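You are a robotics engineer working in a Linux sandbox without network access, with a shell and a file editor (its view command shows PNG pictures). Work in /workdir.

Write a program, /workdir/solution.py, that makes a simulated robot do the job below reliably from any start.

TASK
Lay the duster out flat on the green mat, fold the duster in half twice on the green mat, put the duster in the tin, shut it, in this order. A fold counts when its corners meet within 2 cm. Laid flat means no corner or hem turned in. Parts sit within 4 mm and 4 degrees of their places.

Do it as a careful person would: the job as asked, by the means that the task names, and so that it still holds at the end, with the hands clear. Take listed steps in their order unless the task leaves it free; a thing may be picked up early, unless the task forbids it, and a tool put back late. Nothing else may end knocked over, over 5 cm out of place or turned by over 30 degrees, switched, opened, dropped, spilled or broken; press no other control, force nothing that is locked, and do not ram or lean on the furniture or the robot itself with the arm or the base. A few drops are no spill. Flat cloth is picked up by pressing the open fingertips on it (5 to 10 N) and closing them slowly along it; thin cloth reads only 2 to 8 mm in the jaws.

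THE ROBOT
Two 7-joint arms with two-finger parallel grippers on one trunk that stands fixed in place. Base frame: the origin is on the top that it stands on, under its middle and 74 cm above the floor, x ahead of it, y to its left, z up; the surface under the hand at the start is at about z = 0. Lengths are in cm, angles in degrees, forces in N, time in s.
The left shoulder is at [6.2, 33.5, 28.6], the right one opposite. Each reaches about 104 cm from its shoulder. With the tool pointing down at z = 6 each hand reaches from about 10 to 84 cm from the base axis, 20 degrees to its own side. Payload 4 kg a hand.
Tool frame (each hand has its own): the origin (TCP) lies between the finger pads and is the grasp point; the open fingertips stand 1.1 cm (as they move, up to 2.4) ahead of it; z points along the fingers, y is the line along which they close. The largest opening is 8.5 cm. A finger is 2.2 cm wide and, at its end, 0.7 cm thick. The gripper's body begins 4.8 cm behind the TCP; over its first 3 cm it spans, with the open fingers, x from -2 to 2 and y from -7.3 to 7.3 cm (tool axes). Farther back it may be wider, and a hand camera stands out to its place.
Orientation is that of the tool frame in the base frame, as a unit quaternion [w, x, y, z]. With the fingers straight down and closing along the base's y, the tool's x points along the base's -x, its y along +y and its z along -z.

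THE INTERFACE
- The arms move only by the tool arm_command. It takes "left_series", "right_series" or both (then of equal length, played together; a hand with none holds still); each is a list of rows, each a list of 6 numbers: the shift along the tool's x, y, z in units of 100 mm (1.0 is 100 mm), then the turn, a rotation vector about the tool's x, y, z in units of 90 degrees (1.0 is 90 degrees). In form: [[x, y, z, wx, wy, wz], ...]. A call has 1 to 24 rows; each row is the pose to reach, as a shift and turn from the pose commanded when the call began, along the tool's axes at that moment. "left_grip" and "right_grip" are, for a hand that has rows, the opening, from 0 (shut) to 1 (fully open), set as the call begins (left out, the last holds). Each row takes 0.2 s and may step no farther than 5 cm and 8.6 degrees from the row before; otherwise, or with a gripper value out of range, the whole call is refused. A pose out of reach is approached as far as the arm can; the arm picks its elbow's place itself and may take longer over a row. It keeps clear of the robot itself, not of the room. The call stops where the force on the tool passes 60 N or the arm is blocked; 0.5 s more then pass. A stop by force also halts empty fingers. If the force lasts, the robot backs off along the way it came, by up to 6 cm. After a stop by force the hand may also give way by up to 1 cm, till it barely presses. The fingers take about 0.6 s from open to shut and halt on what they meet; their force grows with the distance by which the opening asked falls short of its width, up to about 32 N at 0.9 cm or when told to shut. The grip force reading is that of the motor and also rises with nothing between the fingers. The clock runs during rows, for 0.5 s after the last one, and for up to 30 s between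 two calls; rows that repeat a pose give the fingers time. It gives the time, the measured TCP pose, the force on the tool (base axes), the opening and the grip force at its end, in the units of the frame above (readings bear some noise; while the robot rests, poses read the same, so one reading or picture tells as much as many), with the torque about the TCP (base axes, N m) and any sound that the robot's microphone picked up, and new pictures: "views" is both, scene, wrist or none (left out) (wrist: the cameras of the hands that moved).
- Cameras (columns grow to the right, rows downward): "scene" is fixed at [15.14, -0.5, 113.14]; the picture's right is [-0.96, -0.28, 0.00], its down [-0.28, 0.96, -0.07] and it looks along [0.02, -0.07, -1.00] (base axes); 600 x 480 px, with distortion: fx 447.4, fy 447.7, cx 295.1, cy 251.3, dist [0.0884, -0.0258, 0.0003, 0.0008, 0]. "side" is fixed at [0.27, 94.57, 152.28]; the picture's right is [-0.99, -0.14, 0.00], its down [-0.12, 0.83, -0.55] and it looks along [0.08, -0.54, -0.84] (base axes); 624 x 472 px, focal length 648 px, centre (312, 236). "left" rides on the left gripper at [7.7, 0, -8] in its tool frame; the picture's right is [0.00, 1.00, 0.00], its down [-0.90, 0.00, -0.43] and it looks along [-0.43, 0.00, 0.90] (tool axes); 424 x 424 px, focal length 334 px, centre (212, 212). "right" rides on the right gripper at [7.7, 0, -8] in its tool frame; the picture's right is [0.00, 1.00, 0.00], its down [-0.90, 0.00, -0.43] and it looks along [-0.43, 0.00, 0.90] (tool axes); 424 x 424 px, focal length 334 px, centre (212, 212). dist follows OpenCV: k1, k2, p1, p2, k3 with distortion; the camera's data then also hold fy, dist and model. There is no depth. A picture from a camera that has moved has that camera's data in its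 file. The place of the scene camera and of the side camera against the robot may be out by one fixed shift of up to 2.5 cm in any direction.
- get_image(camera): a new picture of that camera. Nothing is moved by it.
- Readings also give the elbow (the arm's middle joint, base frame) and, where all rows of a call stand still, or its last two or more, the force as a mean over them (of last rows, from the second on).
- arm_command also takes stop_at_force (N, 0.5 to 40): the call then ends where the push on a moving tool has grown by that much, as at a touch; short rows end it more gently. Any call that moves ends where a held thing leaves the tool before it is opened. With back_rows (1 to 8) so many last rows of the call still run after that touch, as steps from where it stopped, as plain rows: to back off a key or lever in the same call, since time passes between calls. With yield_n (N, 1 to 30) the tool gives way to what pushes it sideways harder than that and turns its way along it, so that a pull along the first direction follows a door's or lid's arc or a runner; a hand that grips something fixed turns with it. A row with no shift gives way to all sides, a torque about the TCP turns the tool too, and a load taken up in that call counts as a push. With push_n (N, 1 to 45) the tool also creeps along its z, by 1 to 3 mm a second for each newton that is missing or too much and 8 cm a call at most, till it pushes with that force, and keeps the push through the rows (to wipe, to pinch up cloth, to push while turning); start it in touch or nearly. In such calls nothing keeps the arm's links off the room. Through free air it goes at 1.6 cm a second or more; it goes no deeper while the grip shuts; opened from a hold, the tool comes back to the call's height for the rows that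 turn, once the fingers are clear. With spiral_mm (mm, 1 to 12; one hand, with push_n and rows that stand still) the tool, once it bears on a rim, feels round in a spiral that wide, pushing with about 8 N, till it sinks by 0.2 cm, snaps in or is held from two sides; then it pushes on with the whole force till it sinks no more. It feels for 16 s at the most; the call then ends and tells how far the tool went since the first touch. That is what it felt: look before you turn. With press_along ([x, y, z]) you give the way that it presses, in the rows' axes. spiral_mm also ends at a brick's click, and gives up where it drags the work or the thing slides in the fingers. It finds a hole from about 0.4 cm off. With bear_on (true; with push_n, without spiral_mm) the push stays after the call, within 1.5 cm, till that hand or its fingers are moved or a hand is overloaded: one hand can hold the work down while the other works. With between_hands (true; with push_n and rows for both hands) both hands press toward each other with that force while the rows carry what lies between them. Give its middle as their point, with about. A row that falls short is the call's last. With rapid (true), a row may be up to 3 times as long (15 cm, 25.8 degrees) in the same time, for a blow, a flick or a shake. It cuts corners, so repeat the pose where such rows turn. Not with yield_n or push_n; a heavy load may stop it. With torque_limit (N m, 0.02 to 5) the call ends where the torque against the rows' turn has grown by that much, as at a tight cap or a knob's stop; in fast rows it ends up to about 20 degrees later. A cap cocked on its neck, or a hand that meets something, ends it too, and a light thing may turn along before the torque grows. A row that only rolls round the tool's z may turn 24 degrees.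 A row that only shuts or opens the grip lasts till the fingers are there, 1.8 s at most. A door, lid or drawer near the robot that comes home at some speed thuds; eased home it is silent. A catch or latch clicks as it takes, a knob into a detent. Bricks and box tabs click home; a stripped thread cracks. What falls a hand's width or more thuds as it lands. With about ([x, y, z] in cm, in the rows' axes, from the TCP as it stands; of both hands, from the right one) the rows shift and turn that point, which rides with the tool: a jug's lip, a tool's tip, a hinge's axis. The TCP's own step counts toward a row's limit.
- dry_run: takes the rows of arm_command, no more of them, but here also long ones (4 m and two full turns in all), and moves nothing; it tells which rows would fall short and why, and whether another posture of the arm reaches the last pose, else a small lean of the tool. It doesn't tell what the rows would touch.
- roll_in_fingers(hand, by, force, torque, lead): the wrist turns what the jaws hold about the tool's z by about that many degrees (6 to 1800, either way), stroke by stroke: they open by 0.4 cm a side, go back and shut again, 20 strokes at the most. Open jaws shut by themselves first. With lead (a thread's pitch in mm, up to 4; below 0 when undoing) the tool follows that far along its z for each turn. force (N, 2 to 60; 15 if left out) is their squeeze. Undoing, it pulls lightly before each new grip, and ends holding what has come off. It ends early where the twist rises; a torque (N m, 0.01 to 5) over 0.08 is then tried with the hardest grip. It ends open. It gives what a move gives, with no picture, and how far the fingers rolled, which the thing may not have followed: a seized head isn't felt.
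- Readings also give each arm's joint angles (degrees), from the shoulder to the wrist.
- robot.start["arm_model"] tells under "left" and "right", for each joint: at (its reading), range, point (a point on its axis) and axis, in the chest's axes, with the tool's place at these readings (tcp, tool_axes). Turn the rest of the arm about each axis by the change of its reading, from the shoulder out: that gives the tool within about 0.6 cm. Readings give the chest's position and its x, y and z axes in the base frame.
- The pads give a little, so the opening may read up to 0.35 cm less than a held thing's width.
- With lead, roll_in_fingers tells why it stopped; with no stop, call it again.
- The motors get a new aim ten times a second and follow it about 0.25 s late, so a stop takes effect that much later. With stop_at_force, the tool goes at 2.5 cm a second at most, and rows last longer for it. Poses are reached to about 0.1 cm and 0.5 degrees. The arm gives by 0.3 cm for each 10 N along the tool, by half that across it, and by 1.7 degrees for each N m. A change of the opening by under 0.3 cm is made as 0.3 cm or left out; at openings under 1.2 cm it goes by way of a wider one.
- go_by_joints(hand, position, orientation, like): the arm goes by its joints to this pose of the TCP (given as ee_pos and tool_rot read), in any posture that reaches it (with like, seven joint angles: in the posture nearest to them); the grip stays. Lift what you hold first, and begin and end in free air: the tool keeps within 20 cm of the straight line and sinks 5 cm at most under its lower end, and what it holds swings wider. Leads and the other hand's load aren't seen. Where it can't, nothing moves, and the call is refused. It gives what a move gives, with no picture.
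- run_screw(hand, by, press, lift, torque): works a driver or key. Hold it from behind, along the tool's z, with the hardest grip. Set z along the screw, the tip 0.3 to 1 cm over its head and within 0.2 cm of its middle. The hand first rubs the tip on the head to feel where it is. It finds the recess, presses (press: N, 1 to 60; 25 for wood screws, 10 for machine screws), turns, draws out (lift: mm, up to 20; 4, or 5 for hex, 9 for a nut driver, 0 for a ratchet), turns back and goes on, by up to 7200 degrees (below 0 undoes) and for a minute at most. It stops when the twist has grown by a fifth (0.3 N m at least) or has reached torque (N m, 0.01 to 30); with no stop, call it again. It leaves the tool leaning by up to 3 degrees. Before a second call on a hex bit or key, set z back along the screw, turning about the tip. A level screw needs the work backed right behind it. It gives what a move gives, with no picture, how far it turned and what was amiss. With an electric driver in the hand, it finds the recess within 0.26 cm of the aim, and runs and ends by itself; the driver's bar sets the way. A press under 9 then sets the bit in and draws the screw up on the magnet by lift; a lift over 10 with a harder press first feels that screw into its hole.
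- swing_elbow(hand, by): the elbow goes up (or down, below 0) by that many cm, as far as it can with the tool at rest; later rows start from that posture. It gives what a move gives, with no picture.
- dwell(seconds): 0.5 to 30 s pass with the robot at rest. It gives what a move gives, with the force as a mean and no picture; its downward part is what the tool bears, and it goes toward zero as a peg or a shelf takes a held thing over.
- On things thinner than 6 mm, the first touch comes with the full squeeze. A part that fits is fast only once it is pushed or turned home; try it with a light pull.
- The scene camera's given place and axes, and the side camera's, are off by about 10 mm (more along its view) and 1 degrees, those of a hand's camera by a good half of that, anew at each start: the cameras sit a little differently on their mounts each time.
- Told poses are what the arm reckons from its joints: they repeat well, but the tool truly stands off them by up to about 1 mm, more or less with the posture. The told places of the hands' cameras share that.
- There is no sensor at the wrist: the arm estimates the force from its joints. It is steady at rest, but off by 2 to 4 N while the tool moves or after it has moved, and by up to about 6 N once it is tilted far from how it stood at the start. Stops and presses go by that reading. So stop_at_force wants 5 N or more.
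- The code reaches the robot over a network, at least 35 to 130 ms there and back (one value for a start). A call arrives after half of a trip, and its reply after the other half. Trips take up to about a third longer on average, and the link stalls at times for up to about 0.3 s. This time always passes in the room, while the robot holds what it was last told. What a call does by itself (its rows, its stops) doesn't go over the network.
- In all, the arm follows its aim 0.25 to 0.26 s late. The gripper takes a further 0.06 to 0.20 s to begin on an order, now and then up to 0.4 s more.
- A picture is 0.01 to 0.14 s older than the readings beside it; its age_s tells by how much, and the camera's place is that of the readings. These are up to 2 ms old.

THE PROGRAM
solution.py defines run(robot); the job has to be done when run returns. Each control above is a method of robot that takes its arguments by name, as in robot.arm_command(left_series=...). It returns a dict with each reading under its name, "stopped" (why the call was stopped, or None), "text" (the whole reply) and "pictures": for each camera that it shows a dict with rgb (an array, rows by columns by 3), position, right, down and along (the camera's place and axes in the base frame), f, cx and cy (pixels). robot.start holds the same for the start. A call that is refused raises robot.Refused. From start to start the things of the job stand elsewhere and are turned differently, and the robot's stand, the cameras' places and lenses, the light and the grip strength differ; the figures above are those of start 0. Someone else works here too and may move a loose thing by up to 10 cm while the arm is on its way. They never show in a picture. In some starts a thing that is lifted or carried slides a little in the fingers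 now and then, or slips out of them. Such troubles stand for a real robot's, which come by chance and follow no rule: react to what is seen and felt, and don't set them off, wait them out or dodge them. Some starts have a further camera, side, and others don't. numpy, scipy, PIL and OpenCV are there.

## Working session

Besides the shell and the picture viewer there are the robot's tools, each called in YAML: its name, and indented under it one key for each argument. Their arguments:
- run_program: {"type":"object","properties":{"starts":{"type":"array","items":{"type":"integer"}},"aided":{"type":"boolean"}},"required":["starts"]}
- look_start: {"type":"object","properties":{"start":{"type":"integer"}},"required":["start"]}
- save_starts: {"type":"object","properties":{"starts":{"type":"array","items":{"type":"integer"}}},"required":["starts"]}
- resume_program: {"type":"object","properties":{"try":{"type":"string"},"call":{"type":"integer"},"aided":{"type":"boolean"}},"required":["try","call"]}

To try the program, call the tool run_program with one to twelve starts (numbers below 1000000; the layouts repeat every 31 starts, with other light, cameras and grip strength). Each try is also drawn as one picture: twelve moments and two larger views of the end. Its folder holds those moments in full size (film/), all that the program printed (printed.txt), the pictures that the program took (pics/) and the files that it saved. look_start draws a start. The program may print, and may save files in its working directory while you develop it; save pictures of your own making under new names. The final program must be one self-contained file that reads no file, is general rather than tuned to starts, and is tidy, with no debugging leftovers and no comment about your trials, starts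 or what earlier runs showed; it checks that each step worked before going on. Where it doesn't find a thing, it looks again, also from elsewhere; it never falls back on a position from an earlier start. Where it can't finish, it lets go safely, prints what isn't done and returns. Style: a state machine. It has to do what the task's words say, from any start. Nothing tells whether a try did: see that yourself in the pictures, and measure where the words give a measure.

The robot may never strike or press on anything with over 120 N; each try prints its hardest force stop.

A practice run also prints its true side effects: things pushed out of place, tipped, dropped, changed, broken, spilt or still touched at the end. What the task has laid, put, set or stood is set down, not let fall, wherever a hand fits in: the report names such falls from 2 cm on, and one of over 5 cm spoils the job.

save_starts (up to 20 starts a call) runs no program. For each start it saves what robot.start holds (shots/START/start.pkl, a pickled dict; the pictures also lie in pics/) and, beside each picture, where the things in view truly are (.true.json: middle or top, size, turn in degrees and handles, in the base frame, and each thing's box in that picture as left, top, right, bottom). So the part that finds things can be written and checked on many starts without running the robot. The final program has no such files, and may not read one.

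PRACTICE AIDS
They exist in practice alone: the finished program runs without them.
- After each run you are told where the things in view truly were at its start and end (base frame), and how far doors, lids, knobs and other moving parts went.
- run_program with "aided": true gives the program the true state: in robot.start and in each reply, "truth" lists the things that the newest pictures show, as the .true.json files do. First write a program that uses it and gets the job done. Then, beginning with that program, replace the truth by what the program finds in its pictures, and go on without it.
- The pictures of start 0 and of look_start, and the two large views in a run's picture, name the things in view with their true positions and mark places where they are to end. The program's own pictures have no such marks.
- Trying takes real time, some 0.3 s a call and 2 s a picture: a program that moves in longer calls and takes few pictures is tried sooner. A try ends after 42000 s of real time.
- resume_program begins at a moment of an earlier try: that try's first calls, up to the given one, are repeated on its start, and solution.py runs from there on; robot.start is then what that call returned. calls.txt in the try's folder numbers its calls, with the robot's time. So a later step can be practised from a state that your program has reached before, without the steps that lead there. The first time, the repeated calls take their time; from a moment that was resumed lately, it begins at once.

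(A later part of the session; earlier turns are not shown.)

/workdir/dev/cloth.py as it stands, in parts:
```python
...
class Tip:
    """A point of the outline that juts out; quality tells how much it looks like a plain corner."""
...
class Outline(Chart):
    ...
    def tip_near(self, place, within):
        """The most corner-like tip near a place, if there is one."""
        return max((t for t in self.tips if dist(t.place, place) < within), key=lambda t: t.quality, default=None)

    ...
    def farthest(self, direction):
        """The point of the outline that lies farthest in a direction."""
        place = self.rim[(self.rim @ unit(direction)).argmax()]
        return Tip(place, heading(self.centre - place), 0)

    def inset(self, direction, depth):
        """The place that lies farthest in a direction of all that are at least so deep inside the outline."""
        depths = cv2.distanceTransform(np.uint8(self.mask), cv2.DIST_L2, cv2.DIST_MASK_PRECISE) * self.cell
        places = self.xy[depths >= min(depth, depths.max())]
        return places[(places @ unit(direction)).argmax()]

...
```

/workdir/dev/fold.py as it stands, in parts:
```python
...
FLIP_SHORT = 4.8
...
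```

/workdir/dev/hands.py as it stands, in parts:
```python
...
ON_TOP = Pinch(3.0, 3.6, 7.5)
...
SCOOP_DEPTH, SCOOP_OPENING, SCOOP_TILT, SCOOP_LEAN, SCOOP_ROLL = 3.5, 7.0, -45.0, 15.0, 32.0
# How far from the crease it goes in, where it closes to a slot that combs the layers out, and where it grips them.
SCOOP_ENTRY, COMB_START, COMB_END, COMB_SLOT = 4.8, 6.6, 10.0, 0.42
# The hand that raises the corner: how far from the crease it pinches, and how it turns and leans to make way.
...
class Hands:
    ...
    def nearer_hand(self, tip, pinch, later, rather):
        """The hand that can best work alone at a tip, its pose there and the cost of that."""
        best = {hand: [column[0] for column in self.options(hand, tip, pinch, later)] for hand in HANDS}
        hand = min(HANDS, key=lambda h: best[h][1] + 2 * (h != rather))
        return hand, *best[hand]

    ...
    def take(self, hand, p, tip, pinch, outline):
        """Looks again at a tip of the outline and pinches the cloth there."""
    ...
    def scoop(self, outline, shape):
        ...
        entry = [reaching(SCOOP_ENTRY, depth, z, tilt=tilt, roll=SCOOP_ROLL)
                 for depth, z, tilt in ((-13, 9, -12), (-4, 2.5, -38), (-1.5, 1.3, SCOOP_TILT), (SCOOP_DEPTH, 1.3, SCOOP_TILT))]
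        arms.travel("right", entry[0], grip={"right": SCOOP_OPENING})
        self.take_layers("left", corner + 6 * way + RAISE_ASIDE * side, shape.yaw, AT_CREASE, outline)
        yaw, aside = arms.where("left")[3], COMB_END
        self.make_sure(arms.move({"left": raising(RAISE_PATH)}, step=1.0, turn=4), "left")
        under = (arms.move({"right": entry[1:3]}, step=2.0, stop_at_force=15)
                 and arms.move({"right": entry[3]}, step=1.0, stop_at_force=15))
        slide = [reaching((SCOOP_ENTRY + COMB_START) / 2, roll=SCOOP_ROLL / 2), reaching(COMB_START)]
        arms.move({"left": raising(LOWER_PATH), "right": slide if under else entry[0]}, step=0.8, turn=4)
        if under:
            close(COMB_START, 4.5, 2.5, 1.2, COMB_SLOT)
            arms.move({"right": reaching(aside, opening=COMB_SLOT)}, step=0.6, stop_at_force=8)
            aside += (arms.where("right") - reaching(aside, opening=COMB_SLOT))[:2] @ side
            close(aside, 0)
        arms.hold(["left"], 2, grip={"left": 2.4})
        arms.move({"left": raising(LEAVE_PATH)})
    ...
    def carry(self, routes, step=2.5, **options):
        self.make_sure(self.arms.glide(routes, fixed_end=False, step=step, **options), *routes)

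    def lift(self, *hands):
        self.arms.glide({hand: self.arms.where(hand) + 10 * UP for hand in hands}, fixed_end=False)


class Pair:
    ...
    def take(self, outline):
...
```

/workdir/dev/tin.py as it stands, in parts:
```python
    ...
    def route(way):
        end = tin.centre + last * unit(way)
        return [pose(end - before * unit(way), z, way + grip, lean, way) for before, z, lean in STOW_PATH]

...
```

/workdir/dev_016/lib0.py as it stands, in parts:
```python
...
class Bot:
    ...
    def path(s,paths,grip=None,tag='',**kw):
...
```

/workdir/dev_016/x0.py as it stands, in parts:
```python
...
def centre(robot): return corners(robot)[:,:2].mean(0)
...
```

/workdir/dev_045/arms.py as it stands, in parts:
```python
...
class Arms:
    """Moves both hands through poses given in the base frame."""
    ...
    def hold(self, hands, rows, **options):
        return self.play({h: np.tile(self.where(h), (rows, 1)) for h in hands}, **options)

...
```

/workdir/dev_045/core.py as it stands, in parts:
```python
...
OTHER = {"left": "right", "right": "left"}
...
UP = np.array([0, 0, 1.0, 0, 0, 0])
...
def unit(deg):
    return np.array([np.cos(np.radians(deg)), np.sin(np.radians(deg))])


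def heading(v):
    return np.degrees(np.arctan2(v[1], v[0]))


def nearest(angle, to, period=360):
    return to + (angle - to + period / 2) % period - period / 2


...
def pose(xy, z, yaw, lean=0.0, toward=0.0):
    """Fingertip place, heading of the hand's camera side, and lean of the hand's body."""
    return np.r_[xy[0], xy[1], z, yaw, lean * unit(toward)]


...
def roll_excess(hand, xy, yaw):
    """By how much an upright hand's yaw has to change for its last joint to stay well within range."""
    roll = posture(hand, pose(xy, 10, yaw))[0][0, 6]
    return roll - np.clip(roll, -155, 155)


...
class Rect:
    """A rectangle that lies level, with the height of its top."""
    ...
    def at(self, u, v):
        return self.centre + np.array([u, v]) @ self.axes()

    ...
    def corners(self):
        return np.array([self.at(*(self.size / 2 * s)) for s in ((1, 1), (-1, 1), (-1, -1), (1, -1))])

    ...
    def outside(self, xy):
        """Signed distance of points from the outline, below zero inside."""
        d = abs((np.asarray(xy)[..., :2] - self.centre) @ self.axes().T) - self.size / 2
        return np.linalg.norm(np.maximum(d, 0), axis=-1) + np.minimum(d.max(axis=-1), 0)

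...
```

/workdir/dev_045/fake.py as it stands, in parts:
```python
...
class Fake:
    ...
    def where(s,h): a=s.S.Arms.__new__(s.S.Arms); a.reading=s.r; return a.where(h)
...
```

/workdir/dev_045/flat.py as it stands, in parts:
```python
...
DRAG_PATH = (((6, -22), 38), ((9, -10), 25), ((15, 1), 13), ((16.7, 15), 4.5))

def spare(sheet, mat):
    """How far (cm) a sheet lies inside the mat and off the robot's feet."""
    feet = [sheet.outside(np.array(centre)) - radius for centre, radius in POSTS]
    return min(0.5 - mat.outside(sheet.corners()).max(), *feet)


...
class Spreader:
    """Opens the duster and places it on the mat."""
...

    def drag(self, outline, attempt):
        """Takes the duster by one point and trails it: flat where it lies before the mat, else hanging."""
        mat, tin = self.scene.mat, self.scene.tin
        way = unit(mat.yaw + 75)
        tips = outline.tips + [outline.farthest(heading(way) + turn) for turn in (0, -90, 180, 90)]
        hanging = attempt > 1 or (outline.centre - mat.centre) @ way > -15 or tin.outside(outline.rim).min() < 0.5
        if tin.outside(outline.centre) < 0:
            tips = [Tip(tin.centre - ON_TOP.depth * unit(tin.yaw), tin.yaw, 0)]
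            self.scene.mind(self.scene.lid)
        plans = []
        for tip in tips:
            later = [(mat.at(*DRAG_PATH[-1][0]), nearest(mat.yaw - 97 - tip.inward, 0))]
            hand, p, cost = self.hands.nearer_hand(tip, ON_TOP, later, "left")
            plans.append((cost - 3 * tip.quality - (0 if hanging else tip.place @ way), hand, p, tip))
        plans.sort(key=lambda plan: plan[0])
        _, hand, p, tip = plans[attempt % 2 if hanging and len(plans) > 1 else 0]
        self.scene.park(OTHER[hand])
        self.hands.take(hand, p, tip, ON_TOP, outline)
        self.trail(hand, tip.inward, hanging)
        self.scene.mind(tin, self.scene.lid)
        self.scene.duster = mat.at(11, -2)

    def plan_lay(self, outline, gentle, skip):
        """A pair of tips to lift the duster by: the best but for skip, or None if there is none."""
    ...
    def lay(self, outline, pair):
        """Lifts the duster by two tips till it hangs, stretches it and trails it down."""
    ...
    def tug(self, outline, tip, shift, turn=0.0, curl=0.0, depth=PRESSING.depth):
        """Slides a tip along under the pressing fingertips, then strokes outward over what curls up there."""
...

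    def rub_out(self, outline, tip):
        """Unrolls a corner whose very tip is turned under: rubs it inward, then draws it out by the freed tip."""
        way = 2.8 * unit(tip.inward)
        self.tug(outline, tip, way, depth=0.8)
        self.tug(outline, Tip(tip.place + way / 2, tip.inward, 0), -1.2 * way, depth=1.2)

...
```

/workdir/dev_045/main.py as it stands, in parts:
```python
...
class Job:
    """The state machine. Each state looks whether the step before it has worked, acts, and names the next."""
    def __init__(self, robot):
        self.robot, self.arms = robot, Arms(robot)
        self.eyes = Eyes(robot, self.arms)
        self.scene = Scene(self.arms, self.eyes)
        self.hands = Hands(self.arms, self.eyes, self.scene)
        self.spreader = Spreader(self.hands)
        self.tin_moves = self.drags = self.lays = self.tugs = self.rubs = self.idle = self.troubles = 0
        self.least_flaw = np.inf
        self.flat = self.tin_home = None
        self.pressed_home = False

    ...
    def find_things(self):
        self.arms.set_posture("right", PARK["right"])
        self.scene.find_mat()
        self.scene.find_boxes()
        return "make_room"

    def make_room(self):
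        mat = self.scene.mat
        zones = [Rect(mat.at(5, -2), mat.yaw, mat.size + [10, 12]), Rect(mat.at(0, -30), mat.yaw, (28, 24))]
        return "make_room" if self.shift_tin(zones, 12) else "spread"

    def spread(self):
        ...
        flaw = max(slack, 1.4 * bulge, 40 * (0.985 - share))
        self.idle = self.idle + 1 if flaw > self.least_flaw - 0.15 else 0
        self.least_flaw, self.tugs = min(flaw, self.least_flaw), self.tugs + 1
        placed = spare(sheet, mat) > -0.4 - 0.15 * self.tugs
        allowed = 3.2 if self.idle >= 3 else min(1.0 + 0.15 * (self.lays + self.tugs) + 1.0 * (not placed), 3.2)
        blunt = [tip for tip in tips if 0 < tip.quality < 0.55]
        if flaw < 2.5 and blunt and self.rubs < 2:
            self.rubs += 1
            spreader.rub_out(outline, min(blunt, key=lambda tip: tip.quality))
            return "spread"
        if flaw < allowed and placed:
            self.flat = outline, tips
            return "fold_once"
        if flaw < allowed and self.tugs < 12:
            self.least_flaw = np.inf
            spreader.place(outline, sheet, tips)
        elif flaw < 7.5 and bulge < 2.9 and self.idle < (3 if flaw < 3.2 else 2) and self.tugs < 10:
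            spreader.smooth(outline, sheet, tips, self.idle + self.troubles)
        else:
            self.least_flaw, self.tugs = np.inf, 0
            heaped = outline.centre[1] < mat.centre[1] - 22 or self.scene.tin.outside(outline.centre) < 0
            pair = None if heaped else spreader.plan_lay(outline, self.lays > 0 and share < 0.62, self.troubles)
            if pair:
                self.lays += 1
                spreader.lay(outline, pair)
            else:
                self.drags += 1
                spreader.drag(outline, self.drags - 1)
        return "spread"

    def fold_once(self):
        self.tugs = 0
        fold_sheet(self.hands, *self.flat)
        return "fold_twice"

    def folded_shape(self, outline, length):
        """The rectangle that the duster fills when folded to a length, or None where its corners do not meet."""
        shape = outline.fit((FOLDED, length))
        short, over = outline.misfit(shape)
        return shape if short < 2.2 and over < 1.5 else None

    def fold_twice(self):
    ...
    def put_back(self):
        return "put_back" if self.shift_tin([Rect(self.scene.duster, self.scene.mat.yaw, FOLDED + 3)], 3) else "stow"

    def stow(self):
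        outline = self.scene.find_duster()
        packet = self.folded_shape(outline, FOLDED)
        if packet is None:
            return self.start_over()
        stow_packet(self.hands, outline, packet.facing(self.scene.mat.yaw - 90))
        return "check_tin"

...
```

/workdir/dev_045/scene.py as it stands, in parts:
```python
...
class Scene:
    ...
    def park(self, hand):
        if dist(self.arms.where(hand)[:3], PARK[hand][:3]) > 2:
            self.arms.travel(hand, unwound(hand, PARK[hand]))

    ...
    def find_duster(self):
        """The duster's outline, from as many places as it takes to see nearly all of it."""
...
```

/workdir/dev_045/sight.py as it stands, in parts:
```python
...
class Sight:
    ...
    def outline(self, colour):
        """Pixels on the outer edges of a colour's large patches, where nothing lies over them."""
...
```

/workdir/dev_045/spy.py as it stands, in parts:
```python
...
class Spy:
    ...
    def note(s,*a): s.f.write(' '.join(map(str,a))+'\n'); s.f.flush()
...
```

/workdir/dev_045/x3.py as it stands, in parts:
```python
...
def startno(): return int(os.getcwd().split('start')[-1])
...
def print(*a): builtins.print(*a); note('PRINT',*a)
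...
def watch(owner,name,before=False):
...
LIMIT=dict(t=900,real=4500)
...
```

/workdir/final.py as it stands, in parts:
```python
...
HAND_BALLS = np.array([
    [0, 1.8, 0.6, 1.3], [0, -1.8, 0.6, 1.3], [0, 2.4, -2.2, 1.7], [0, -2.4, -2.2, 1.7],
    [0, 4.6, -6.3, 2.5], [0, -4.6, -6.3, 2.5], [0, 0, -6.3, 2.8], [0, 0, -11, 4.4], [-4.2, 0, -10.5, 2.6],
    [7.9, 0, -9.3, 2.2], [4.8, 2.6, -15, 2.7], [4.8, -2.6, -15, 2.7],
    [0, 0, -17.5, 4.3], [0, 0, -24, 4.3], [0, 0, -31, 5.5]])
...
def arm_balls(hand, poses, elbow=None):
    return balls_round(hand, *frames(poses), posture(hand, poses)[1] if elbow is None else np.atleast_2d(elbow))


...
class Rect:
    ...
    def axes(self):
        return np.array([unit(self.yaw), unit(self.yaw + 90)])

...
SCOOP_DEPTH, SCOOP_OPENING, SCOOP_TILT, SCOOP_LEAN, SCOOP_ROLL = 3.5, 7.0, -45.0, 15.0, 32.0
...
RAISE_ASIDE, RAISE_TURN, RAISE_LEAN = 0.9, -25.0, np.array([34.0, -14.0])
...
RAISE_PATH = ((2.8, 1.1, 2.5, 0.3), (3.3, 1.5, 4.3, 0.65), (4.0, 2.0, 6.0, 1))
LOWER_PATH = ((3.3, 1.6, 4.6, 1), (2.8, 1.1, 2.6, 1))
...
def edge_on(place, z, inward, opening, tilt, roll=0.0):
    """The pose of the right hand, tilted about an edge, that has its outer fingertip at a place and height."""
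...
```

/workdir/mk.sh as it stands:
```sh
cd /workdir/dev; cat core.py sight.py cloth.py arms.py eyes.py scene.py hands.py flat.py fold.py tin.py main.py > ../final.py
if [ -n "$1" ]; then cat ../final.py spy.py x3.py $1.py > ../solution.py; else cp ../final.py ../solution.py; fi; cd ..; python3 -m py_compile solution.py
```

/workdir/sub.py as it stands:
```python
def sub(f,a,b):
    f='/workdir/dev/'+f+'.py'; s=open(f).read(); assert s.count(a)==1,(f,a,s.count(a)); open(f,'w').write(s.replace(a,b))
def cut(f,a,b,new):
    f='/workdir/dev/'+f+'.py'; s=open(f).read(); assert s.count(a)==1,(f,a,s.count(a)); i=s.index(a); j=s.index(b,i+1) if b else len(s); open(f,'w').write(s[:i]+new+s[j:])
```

View /workdir/m.png

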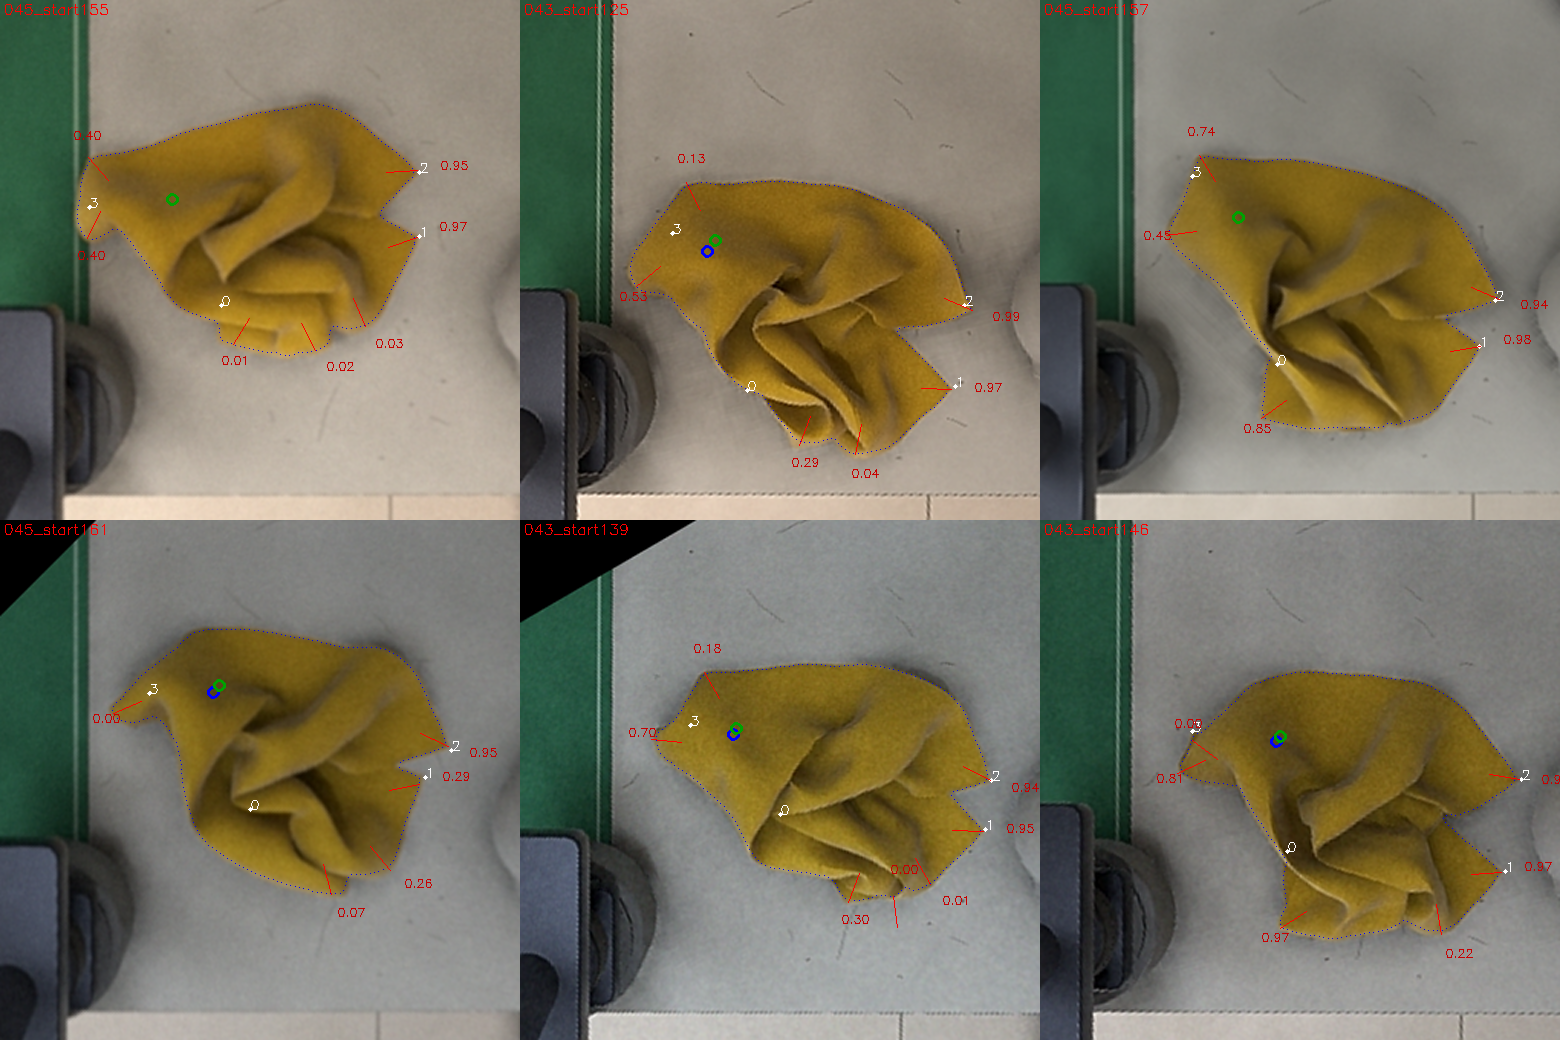

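```bash
cd /workdir && cat sub.py && cat > /tmp/e.py <<'EOF'
import sys; sys.path.insert(0,'/workdir')
from sub import *
sub('flat','''

def spare(sheet, mat):''','''# Distance outward and height of the hand that lifts a corner free and lays it back.
UNTUCK_PATH = ((0, 3), (7, 9), (9, 9), (7, 6.2), (3.5, 2.8), (1, 0.4))


def spare(sheet, mat):''')
sub('flat','''    def drag(self, outline, attempt):''','''    def untuck(self, outline):
        """Lifts the heap behind its front corner, so that what is turned under there hangs free, and lays it back."""
        spot = outline.inset(self.scene.mat.yaw + 55, 3.3)
        inward = heading(outline.centre - spot)
        tip = Tip(spot - ON_TOP.depth * unit(inward), inward, 0)
        hand, p, _ = self.hands.nearer_hand(tip, ON_TOP, (), "left")
        self.scene.park(OTHER[hand])
        self.hands.take(hand, p, tip, ON_TOP, outline)
        self.hands.carry({hand: [self.arms.where(hand) + pose(-out * unit(inward), z, 0) for out, z in UNTUCK_PATH]}, step=2.0)
        self.arms.hold([hand], 2, grip={hand: 3.0})
        self.hands.lift(hand)
        self.scene.duster = outline.centre - 6 * unit(inward)

    def drag(self, outline, attempt):''')
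sub('flat','''hanging = attempt > 1 or (outline.centre - mat.centre) @ way > -15 or''','''hanging = attempt > 1 or (outline.centre - mat.centre) @ way > -10 or''')
sub('flat','''    def rub_out(self, outline, tip):
        """Unrolls a corner whose very tip is turned under: rubs it inward, then draws it out by the freed tip."""
        way = 2.8 * unit(tip.inward)
        self.tug(outline, tip, way, depth=0.8)''','''    def rub_out(self, outline, tip, depth):
        """Unrolls a corner whose very tip is turned under: rubs it inward, then draws it out by the freed tip."""
        way = 2.8 * unit(tip.inward)
        self.tug(outline, tip, way, depth=depth)''')
sub('main','''spreader.rub_out(outline, min(blunt, key=lambda tip: tip.quality))''','''spreader.rub_out(outline, min(blunt, key=lambda tip: tip.quality), 2.6 if self.rubs == 1 else 0.8)''')
cut('main','''            self.least_flaw, self.tugs = np.inf, 0
            heaped''','''    def fold_once(self):''','''            self.least_flaw, self.tugs = np.inf, 0
            self.open_heap(outline, share)
        return "spread"

    def open_heap(self, outline, share):
        """Frees a corner of a heap, draws it out by that, or lays it anew by two corners, as far as it has got."""
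        spreader, mat = self.spreader, self.scene.mat
        before_mat = outline.centre[1] < mat.centre[1] - (22 if self.drags or not self.untucks else 10)
        front = outline.tip_near(outline.farthest(mat.yaw + 75).place, 4)
        if before_mat and self.drags == 0 and self.untucks < 2 and (front is None or front.quality < 0.86):
            self.untucks += 1
            return spreader.untuck(outline)
        heaped = before_mat or self.scene.tin.outside(outline.centre) < 0
        pair = None if heaped else spreader.plan_lay(outline, self.lays > 0 and share < 0.62, self.troubles)
        if pair:
            self.lays += 1
            spreader.lay(outline, pair)
        else:
            self.drags += 1
            spreader.drag(outline, self.drags - 1)

''')
sub('main','self.tin_moves = self.drags =','self.tin_moves = self.untucks = self.drags =')
EOF
python3 /tmp/e.py; sed -n '/def open_heap/,/def fold_once/p' dev/main.py | tail -8
cat > dev/s11.py <<'EOF'

VARIANT={186:'A',187:'A',192:'A',201:'A',217:'C',218:'C',223:'C',208:'C',248:'B',249:'B',254:'B',239:'B'}
LIMIT.update(t=900,real=3500)
_untuck=Spreader.untuck; DONE=[]
def untuck(self,outline):
    v=VARIANT.get(startno(),os.environ.get('U','C')); note('>> untuck',v,len(DONE)); DONE.append(1)
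    spot=outline.inset(self.scene.mat.yaw+55,3.3); inward=heading(outline.centre-spot)
    if v=='A' and len(DONE)==1:
        self.tug(outline,Tip(spot-3*unit(inward),inward,0),5*unit(inward),depth=2.4); return
    if v=='B':
        mat=self.scene.mat; tip=Tip(spot-3*unit(inward),inward,0)
        hand,p,_=self.hands.nearer_hand(tip,ON_TOP,[(mat.at(*DRAG_PATH[-1][0]),nearest(mat.yaw-97-tip.inward,0))],'left')
        self.scene.park(OTHER[hand]); self.hands.take(hand,p,tip,ON_TOP,outline)
        start=self.arms.where(hand); route,place,facing=[start+UP*4],start[:2],inward
        for spot,z in DRAG_PATH[1:]:
            spot=mat.at(*spot); facing=nearest(heading(place-spot),facing); yaw=start[3]+facing-inward
            route.append(pose(spot,9,yaw+roll_excess(hand,spot,yaw))); place=spot
        self.hands.carry({hand:route+[route[-1]+pose(b*unit(facing),z,0) for b,z in((2,-2.6),(5,-5.6),(7.5,-7.8))]})
        self.arms.hold([hand],2,grip={hand:3.0}); self.hands.lift(hand); self.scene.duster=mat.at(11,0); JOB.drags+=1; return
    _untuck(self,outline)
Spreader.untuck=untuck
_begin=begin
def begin(robot):
    global JOB
    JOB=_begin(robot); return JOB
_take_packet=take_packet
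def take_packet(hands,outline,packet):
    note('>> S0'); return _take_packet(hands,outline,packet)
watch(None,'straighten_strip',True); watch(Spreader,'rub_out',True)
_p2=Arms.play
def play2(self,rows,*a,**k):
    if LIMIT.get('look')==2 and VIEWS and not a and 'views' not in k and list(rows)==['right'] and rows['right'][-1][2]<8 and 'push_n' not in k: k['views']='wrist'
    return _p2(self,rows,*a,**k)
Arms.play=play2
def looking(name,level):
    f=getattr(Job,name)
    def g(self):
        LIMIT['look']=level; note('>> V aside',9.0,'layers',FLIP_SHORT)
        try: return f(self)
        finally: LIMIT['look']=0
    setattr(Job,name,g)
looking('fold_twice',2); looking('stow',1)
_so=Job.start_over
def start_over(self):
    print('START OVER')
    if self.arms.reading['time']>450: raise Enough
    return _so(self)
Job.start_over=start_over
if os.environ.get('V')=='2':
    def run(robot):
        job=begin(robot); job.find_things(); job.make_room(); job.scene.duster=np.array([24,15.]); job.fold_twice(); job.scene.duster=np.array([24,22.])
        job.robot._r.poly=Rect((24.7,22),0,14.2).corners(); job.put_back(); job.stow()
if os.environ.get('V')=='3':
    def run(robot):
        job=begin(robot); job.find_things(); job.make_room(); job.spreader.untuck(job.scene.find_duster()); job.untucks=1; job.spread()
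EOF
sh mk.sh s11; (V=2 python3 dev/fake.py 3 24.7 15 0 14 27.8 2>&1 | tail -12 | cut -c1-200 > /tmp/a.txt) & (U=C V=3 python3 dev/fake.py 6 2>&1 | tail -12 | cut -c1-200 >/tmp/b.txt); wait; cat /tmp/a.txt; echo; cat /tmp/b.txt; grep -h margin runs/fake_start3/log.txt | tail -22 | cut -c1-160
```

```text
def sub(f,a,b):
    f='/workdir/dev/'+f+'.py'; s=open(f).read(); assert s.count(a)==1,(f,a,s.count(a)); open(f,'w').write(s.replace(a,b))
def cut(f,a,b,new):
    f='/workdir/dev/'+f+'.py'; s=open(f).read(); assert s.count(a)==1,(f,a,s.count(a)); i=s.index(a); j=s.index(b,i+1) if b else len(s); open(f,'w').write(s[:i]+new+s[j:])
        if pair:
            self.lays += 1
            spreader.lay(outline, pair)
        else:
            self.drags += 1
            spreader.drag(outline, self.drags - 1)

    def fold_once(self):
69 3 -0.7 [('r', [45, -9, 4, 90, 0, 0], -0.7, 30)]
69 4 -1.3 [('r', [45, -9, 3, 90, 0, 0], -1.3, 29)]
69 5 -1.3 [('r', [45, -9, 2, 90, 0, 0], -1.3, 28)]
70 0 -1.3 [('r', [45, -10, 2, 90, 0, 0], -1.3, 28)]
70 1 -1.3 [('r', [45, -10, 2, 90, 0, 0], -1.3, 28)]
71 0 -1.2 [('r', [45, -9, 3, 90, 0, 0], -1.2, 29)]
71 1 -1.2 [('r', [44, -10, 3, 92, 0, 0], -1.2, 28)]
71 2 -0.6 [('r', [42, -10, 3, 93, 0, 0], -0.6, 26)]
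73 0 -1.3 [('r', [31, -12, 2, 107, 0, 0], -1.3, 12)]
73 1 -1.3 [('r', [31, -12, 2, 107, 0, 0], -1.3, 12)]
STATE stow 74 117.6
sim 157 cpu 23

28 3 -1.2 [('r', [49, -17, 3, 97, 0, 0], -1.2, 29)]
28 4 -1.2 [('r', [49, -18, 3, 95, 0, 0], -1.2, 29)]
28 5 -1.2 [('r', [49, -20, 3, 92, 0, 0], -1.2, 29)]
28 6 -1.2 [('r', [50, -21, 3, 90, 0, 0], -1.2, 29)]
29 0 -1.3 [('r', [50, -21, 3, 90, 0, 0], -1.3, 28)]
29 1 -1.3 [('r', [50, -21, 3, 90, 0, 0], -1.3, 28)]
29 2 -1.3 [('r', [50, -21, 2, 90, 0, 0], -1.3, 27)]
29 3 -1.3 [('r', [50, -21, 2, 90, 0, 0], -1.3, 27)]
30 0 -1.3 [('r', [50, -21, 2, 90, 0, 0], -1.3, 27)]
30 1 -1.3 [('r', [50, -21, 2, 90, 0, 0], -1.3, 27)]
STATE spread 50 70.4
sim 94 cpu 19
  margin 0.4 at 5 of 6 {'right': [25.0, 7.0, 3.0, 38.0, 17.0, -44.0]}
  margin -1.1 at 9 of 10 {'left': [31.0, 4.0, 3.0, -25.0, 14.0, 34.0], 'right': [25.0, 8.0, 3.0, 6.0, 17.0, -44.0]}
  margin -1.0 at 0 of 3 {'right': [25.0, 6.0, 3.0, 6.0, 17.0, -44.0]}
  margin -0.5 at 0 of 3 {'right': [25.0, 6.0, 2.0, 6.0, 17.0, -44.0]}
  margin -0.1 at 0 of 3 {'right': [25.0, 5.0, 2.0, 6.0, 17.0, -44.0]}
  margin 0.1 at 0 of 3 {'right': [25.0, 5.0, 1.0, 6.0, 17.0, -44.0]}
  margin 0.5 at 0 of 6 {'right': [22.0, 5.0, 1.0, 6.0, 17.0, -44.0]}
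  margin 2.8 at 0 of 22 {'right': [22.0, 24.0, 2.0, -2.0, 15.0, 13.0]}
  margin 4.9 at 0 of 16 {'right': [22.0, 26.0, 12.0, 0.0, 15.0, 0.0]}
  margin 9.5 at 11 of 12 {'right': [50.0, -9.0, 25.0, 0.0, -20.0, 0.0]}
  margin 2.6 at 13 of 14 {'right': [45.0, -9.0, 7.0, 90.0, 0.0, 0.0]}
  margin -1.3 at 4 of 6 {'right': [45.0, -9.0, 2.0, 90.0, 0.0, 0.0]}
  margin -1.3 at 0 of 2 {'right': [45.0, -10.0, 2.0, 90.0, -0.0, -0.0]}
  margin -1.2 at 0 of 11 {'right': [31.0, -12.0, 3.0, 107.0, 0.0, 0.0]}
  margin -1.3 at 0 of 2 {'right': [31.0, -12.0, 2.0, 107.0, -0.0, -0.0]}
  margin 0.6 at 0 of 3 {'right': [31.0, -12.0, 11.0, 107.0, 0.0, 0.0]}
  margin 8.3 at 0 of 10 {'right': [25.0, 18.0, 36.0, 105.0, 5.0, -19.0]}
  margin 9.9 at 14 of 16 {'right': [20.0, 17.0, 12.0, -0.0, -0.0, -5.0]}
  margin 6.5 at 0 of 9 {'right': [25.0, 22.0, 19.0, -0.0, 0.0, 0.0]}
  margin 11.9 at 0 of 13 {'right': [39.0, -6.0, 19.0, 17.0, 0.0, 0.0]}
  margin 15.9 at 0 of 7 {'right': [35.0, 5.0, 15.0, 17.0, 0.0, 0.0]}
  margin 4.6 at 22 of 23 {'right': [41.0, -13.0, 2.0, 17.0, -5.0, 15.0]}
```

```bash
cd /workdir && grep -h "margin.*'left'.*'right'" runs/045_start1{55,57,58,60}/log.txt | grep -v " of 2[0-9]\| of 1[4-9]" | grep "34.0\]" | cut -c1-150; cat > /tmp/g.py <<'EOF'
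import sys; sys.path.insert(0,'/workdir')
from final import *
shape=Rect((24.7,15),90,(27.8,14)); way,side=shape.axes(); corner=np.array([31.7,1.1])
def reaching(aside, depth=SCOOP_DEPTH, z=1.3, opening=SCOOP_OPENING, tilt=SCOOP_TILT, roll=0): return edge_on(corner + depth * way + aside * side, z, shape.yaw, opening, tilt, roll)
def raising(path,yaw=0): return [np.r_[corner + depth * way + aside * side, z, yaw + share * RAISE_TURN, share * RAISE_LEAN @ shape.axes()] for depth, aside, z, share in path]
for L in raising(RAISE_PATH[-1:]+LOWER_PATH):
  for aside,roll in ((4.8,32),(5.7,16),(6.6,0),(6.6,10),(7.2,0),(8,0),(9,0)):
    R=reaching(aside,roll=roll); (a,ra),(b,rb)=arm_balls('left',L),arm_balls('right',R)
    g=np.linalg.norm(a[0][:,None]-b[0],axis=-1)-ra[:,None]-rb; i,k=np.unravel_index(g.argmin(),g.shape)
    print(L.round(1)[2],aside,roll,g.min().round(1),HAND_BALLS[i],HAND_BALLS[k])
EOF
python3 /tmp/g.py
```

```text
  margin 0.5 at 0 of 10 {'left': [30.0, 4.0, 3.0, -24.0, 14.0, 34.0], 'right': [22.0, 8.0, 3.0, 7.0, 17.0, -44.0]}
  margin 0.5 at 0 of 10 {'left': [30.0, 4.0, 3.0, -26.0, 15.0, 34.0], 'right': [22.0, 8.0, 3.0, 5.0, 16.0, -44.0]}
  margin 0.4 at 0 of 10 {'left': [30.0, 4.0, 3.0, -24.0, 14.0, 34.0], 'right': [22.0, 7.0, 3.0, 7.0, 17.0, -44.0]}
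6.0 4.8 32 0.4 [0.  1.8 0.6 1.3] [ 0.   0.  -6.3  2.8]
6.0 5.7 16 0.0 [0.  1.8 0.6 1.3] [ 0.   0.  -6.3  2.8]
6.0 6.6 0 -1.0 [ 0.   2.4 -2.2  1.7] [ 0.  -4.6 -6.3  2.5]
6.0 6.6 10 0.3 [0.  1.8 0.6 1.3] [ 0.   0.  -6.3  2.8]
6.0 7.2 0 -0.5 [ 0.   2.4 -2.2  1.7] [ 0.  -4.6 -6.3  2.5]
6.0 8 0 0.3 [ 0.   2.4 -2.2  1.7] [ 0.  -4.6 -6.3  2.5]
6.0 9 0 1.2 [ 0.   2.4 -2.2  1.7] [ 0.  -4.6 -6.3  2.5]
4.6 4.8 32 0.3 [ 0.   4.6 -6.3  2.5] [ 7.9  0.  -9.3  2.2]
4.6 5.7 16 0.1 [ 0.   4.6 -6.3  2.5] [ 0.  -4.6 -6.3  2.5]
4.6 6.6 0 -1.1 [ 0.   4.6 -6.3  2.5] [ 0.  -4.6 -6.3  2.5]
4.6 6.6 10 0.1 [ 0.   4.6 -6.3  2.5] [ 0.  -4.6 -6.3  2.5]
4.6 7.2 0 -0.6 [ 0.   4.6 -6.3  2.5] [ 0.  -4.6 -6.3  2.5]
4.6 8 0 0.1 [ 0.   4.6 -6.3  2.5] [ 0.  -4.6 -6.3  2.5]
4.6 9 0 1.1 [ 0.   2.4 -2.2  1.7] [ 7.9  0.  -9.3  2.2]
2.6 4.8 32 -0.6 [ 0.   4.6 -6.3  2.5] [ 7.9  0.  -9.3  2.2]
2.6 5.7 16 0.2 [ 0.   4.6 -6.3  2.5] [ 0.  -4.6 -6.3  2.5]
2.6 6.6 0 -1.1 [ 0.   4.6 -6.3  2.5] [ 0.  -4.6 -6.3  2.5]
2.6 6.6 10 0.2 [ 0.   4.6 -6.3  2.5] [ 0.  -4.6 -6.3  2.5]
2.6 7.2 0 -0.6 [ 0.   4.6 -6.3  2.5] [ 0.  -4.6 -6.3  2.5]
2.6 8 0 0.2 [ 0.   4.6 -6.3  2.5] [ 0.  -4.6 -6.3  2.5]
2.6 9 0 0.7 [ 0.   4.6 -6.3  2.5] [ 7.9  0.  -9.3  2.2]
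```

```bash
cd /workdir && cat > /tmp/e.py <<'EOF'
import sys; sys.path.insert(0,'/workdir')
from sub import *
sub('hands','''roll=SCOOP_ROLL / 2), reaching(COMB_START)]''','''roll=0.6 * SCOOP_ROLL), reaching(COMB_START, roll=7)]''')
sub('hands','4.8, 6.6, 10.0, 0.42','4.8, 6.8, 10.0, 0.42')
EOF
python3 /tmp/e.py; sh mk.sh s11; (V=2 python3 dev/fake.py 3 24.7 15 0 14 27.8 2>&1 | tail -2 | cut -c1-200 > /tmp/a.txt) & (U=B V=3 python3 dev/fake.py 22 2>&1 | tail -3 | cut -c1-200 >/tmp/b.txt); wait; cat /tmp/a.txt; echo; cat /tmp/b.txt; grep -h margin runs/fake_start3/log.txt | grep -A6 "'left'.*'right'" | cut -c1-160; for n in 6 22; do sed -n '/>> untuck/,/>> \(drag\|lay\)/p' runs/fake_start$n/log.txt | grep -v "^    [lr] \[\|^[0-9]* arm_\|^    [BT]" | cut -c1-220; done
```

```text
STATE stow 74 117.2
sim 157 cpu 24

30 1 -1.3 [('r', [50, -21, 2, 95, 0, 0], -1.3, 27)]
STATE spread 51 74.0
sim 135 cpu 24
  margin 0.0 at 7 of 8 {'left': [31.0, 4.0, 3.0, -25.0, 14.0, 34.0], 'right': [24.0, 7.0, 3.0, 13.0, 17.0, -44.0]}
  margin -0.8 at 0 of 3 {'right': [25.0, 6.0, 3.0, 6.0, 17.0, -44.0]}
  margin -0.3 at 0 of 3 {'right': [25.0, 6.0, 2.0, 6.0, 17.0, -44.0]}
  margin 0.0 at 0 of 3 {'right': [25.0, 5.0, 2.0, 6.0, 17.0, -44.0]}
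  margin 0.3 at 0 of 3 {'right': [25.0, 5.0, 1.0, 6.0, 17.0, -44.0]}
  margin 0.7 at 0 of 6 {'right': [22.0, 5.0, 1.0, 6.0, 17.0, -44.0]}
  margin 2.8 at 0 of 22 {'right': [22.0, 24.0, 2.0, -2.0, 15.0, 13.0]}
>> untuck C 0
>> take [. left [13.7, -10.3, 0.3, -102.3, -0.4, -2.0] Tip([14.4, -7.4] -102 q0.00) [3.00 3.60 7.50 0 0.00 0.00 24]]
  margin 4.3 at 17 of 18 {'left': [15.0, -5.0, 11.0, -102.0, -0.0, -2.0]}
== hover [. left [13.7, -10.3, 0.3, -102.3, -0.4, -2.0] 3.60] -> Outline(a0.104 open0.61 [Tip([14.6, -5.8] -101 q1.00)])
== differs [] -> False
== pinch [. left [13.7, -10.3, 0.3, -102.3, -0.4, -2.0] 3.60 7.50] -> True
  margin 2.4 at 4 of 15 {'left': [14.0, -10.0, 1.0, -102.0, 8.0, -10.0]}
STATE spread after call 50 t 70.4
  margin 7.1 at 0 of 8 {'left': [15.0, -6.0, 36.0, -105.0, 5.0, 19.0]}
== find_duster [.] -> Outline(a0.237 open1.00 [Tip([10.8, -25.7] 77 q1.00) Tip([14.7, -5.8] -104 q1.00) Tip([4.8, -14.3] -10 q0.10)])
== flaws [[Tip([4.8, -14.3] 349 q0.11) Tip([11.5, -25.3] 439 q0.00) Tip([19.6, -17.0] 529 q0.00) Tip([14.9, -6.1] 619 q0.00)]] -> [24.06 1.52]
>> drag [. 0]
>> untuck B 0
>> take [. left [11.5, -10.6, 0.3, -100.5, -0.4, -2.0] Tip([12.0, -7.6] -100 q0.00) [3.00 3.60 7.50 0 0.00 0.00 24]]
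  margin 2.4 at 17 of 18 {'left': [12.0, -6.0, 11.0, -100.0, -0.0, -2.0]}
== hover [. left [11.5, -10.6, 0.3, -100.5, -0.4, -2.0] 3.60] -> Outline(a0.103 open0.62 [Tip([12.1, -6.0] -98 q1.00)])
== differs [] -> False
== pinch [. left [11.5, -10.6, 0.3, -100.5, -0.4, -2.0] 3.60 7.50] -> True
  margin 2.2 at 3 of 30 {'left': [31.0, 25.0, 1.0, -97.0, 8.0, 0.0]}
STATE spread after call 51 t 74.0
53 go_b t=75.0 real=17 {'hand': 'left', 'position': [17.56039082350741, 43.28, 29.79558903654479]}  ['']
54 go_b t=75.0 real=17 {'hand': 'left', 'position': [20.0, 62.0, 33.3]}  ['']
  margin 6.0 at 15 of 16 {'right': [22.0, 17.0, 36.0, 0.0, -20.0, 0.0]}
== find_duster [.] -> Outline(a0.579 open1.00 [Tip([38.6, 0.0] 158 q1.00) Tip([31.5, 26.3] -110 q0.02) Tip([14.4, 7.3] -15 q0.10) Tip([17.7, -9.2] 62 q0.85)])
== flaws [[Tip([31.5, 26.3] 248 q0.03) Tip([16.9, 10.1] 338 q0.00) Tip([17.7, -9.2] 428 q0.86) Tip([38.4, 0.5] 518 q0.00)]] -> [15.48 2.63]
== plan_lay [. False 0] -> Pair(c0.1 along105 {left:Tip([31.5, 26.3] -110 q0.02) right:Tip([38.6, 0.0] 158 q1.00)} {left:[30.4, 23.5, 0.3, 105.1, 0.5, -1.9] right:[35.5, 4.1, 0.3, 113.3, -0.8, 1.8]})
>> lay [. Pair(c0.1 along105 {left:Tip([31.5, 26.3] -110 q0.02) right:Tip([38.6, 0.0] 158 q1.00)} {left:[30.4, 23.5, 0.3, 105.1, 0.5, -1.9] right:[35.5, 4.1, 0.3, 113.3, -0.8, 1.8]})]
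```

```bash
cd /workdir && rm -rf dev_046 && cp -r dev dev_046 && sh mk.sh s11
```

```text
(no output)
```

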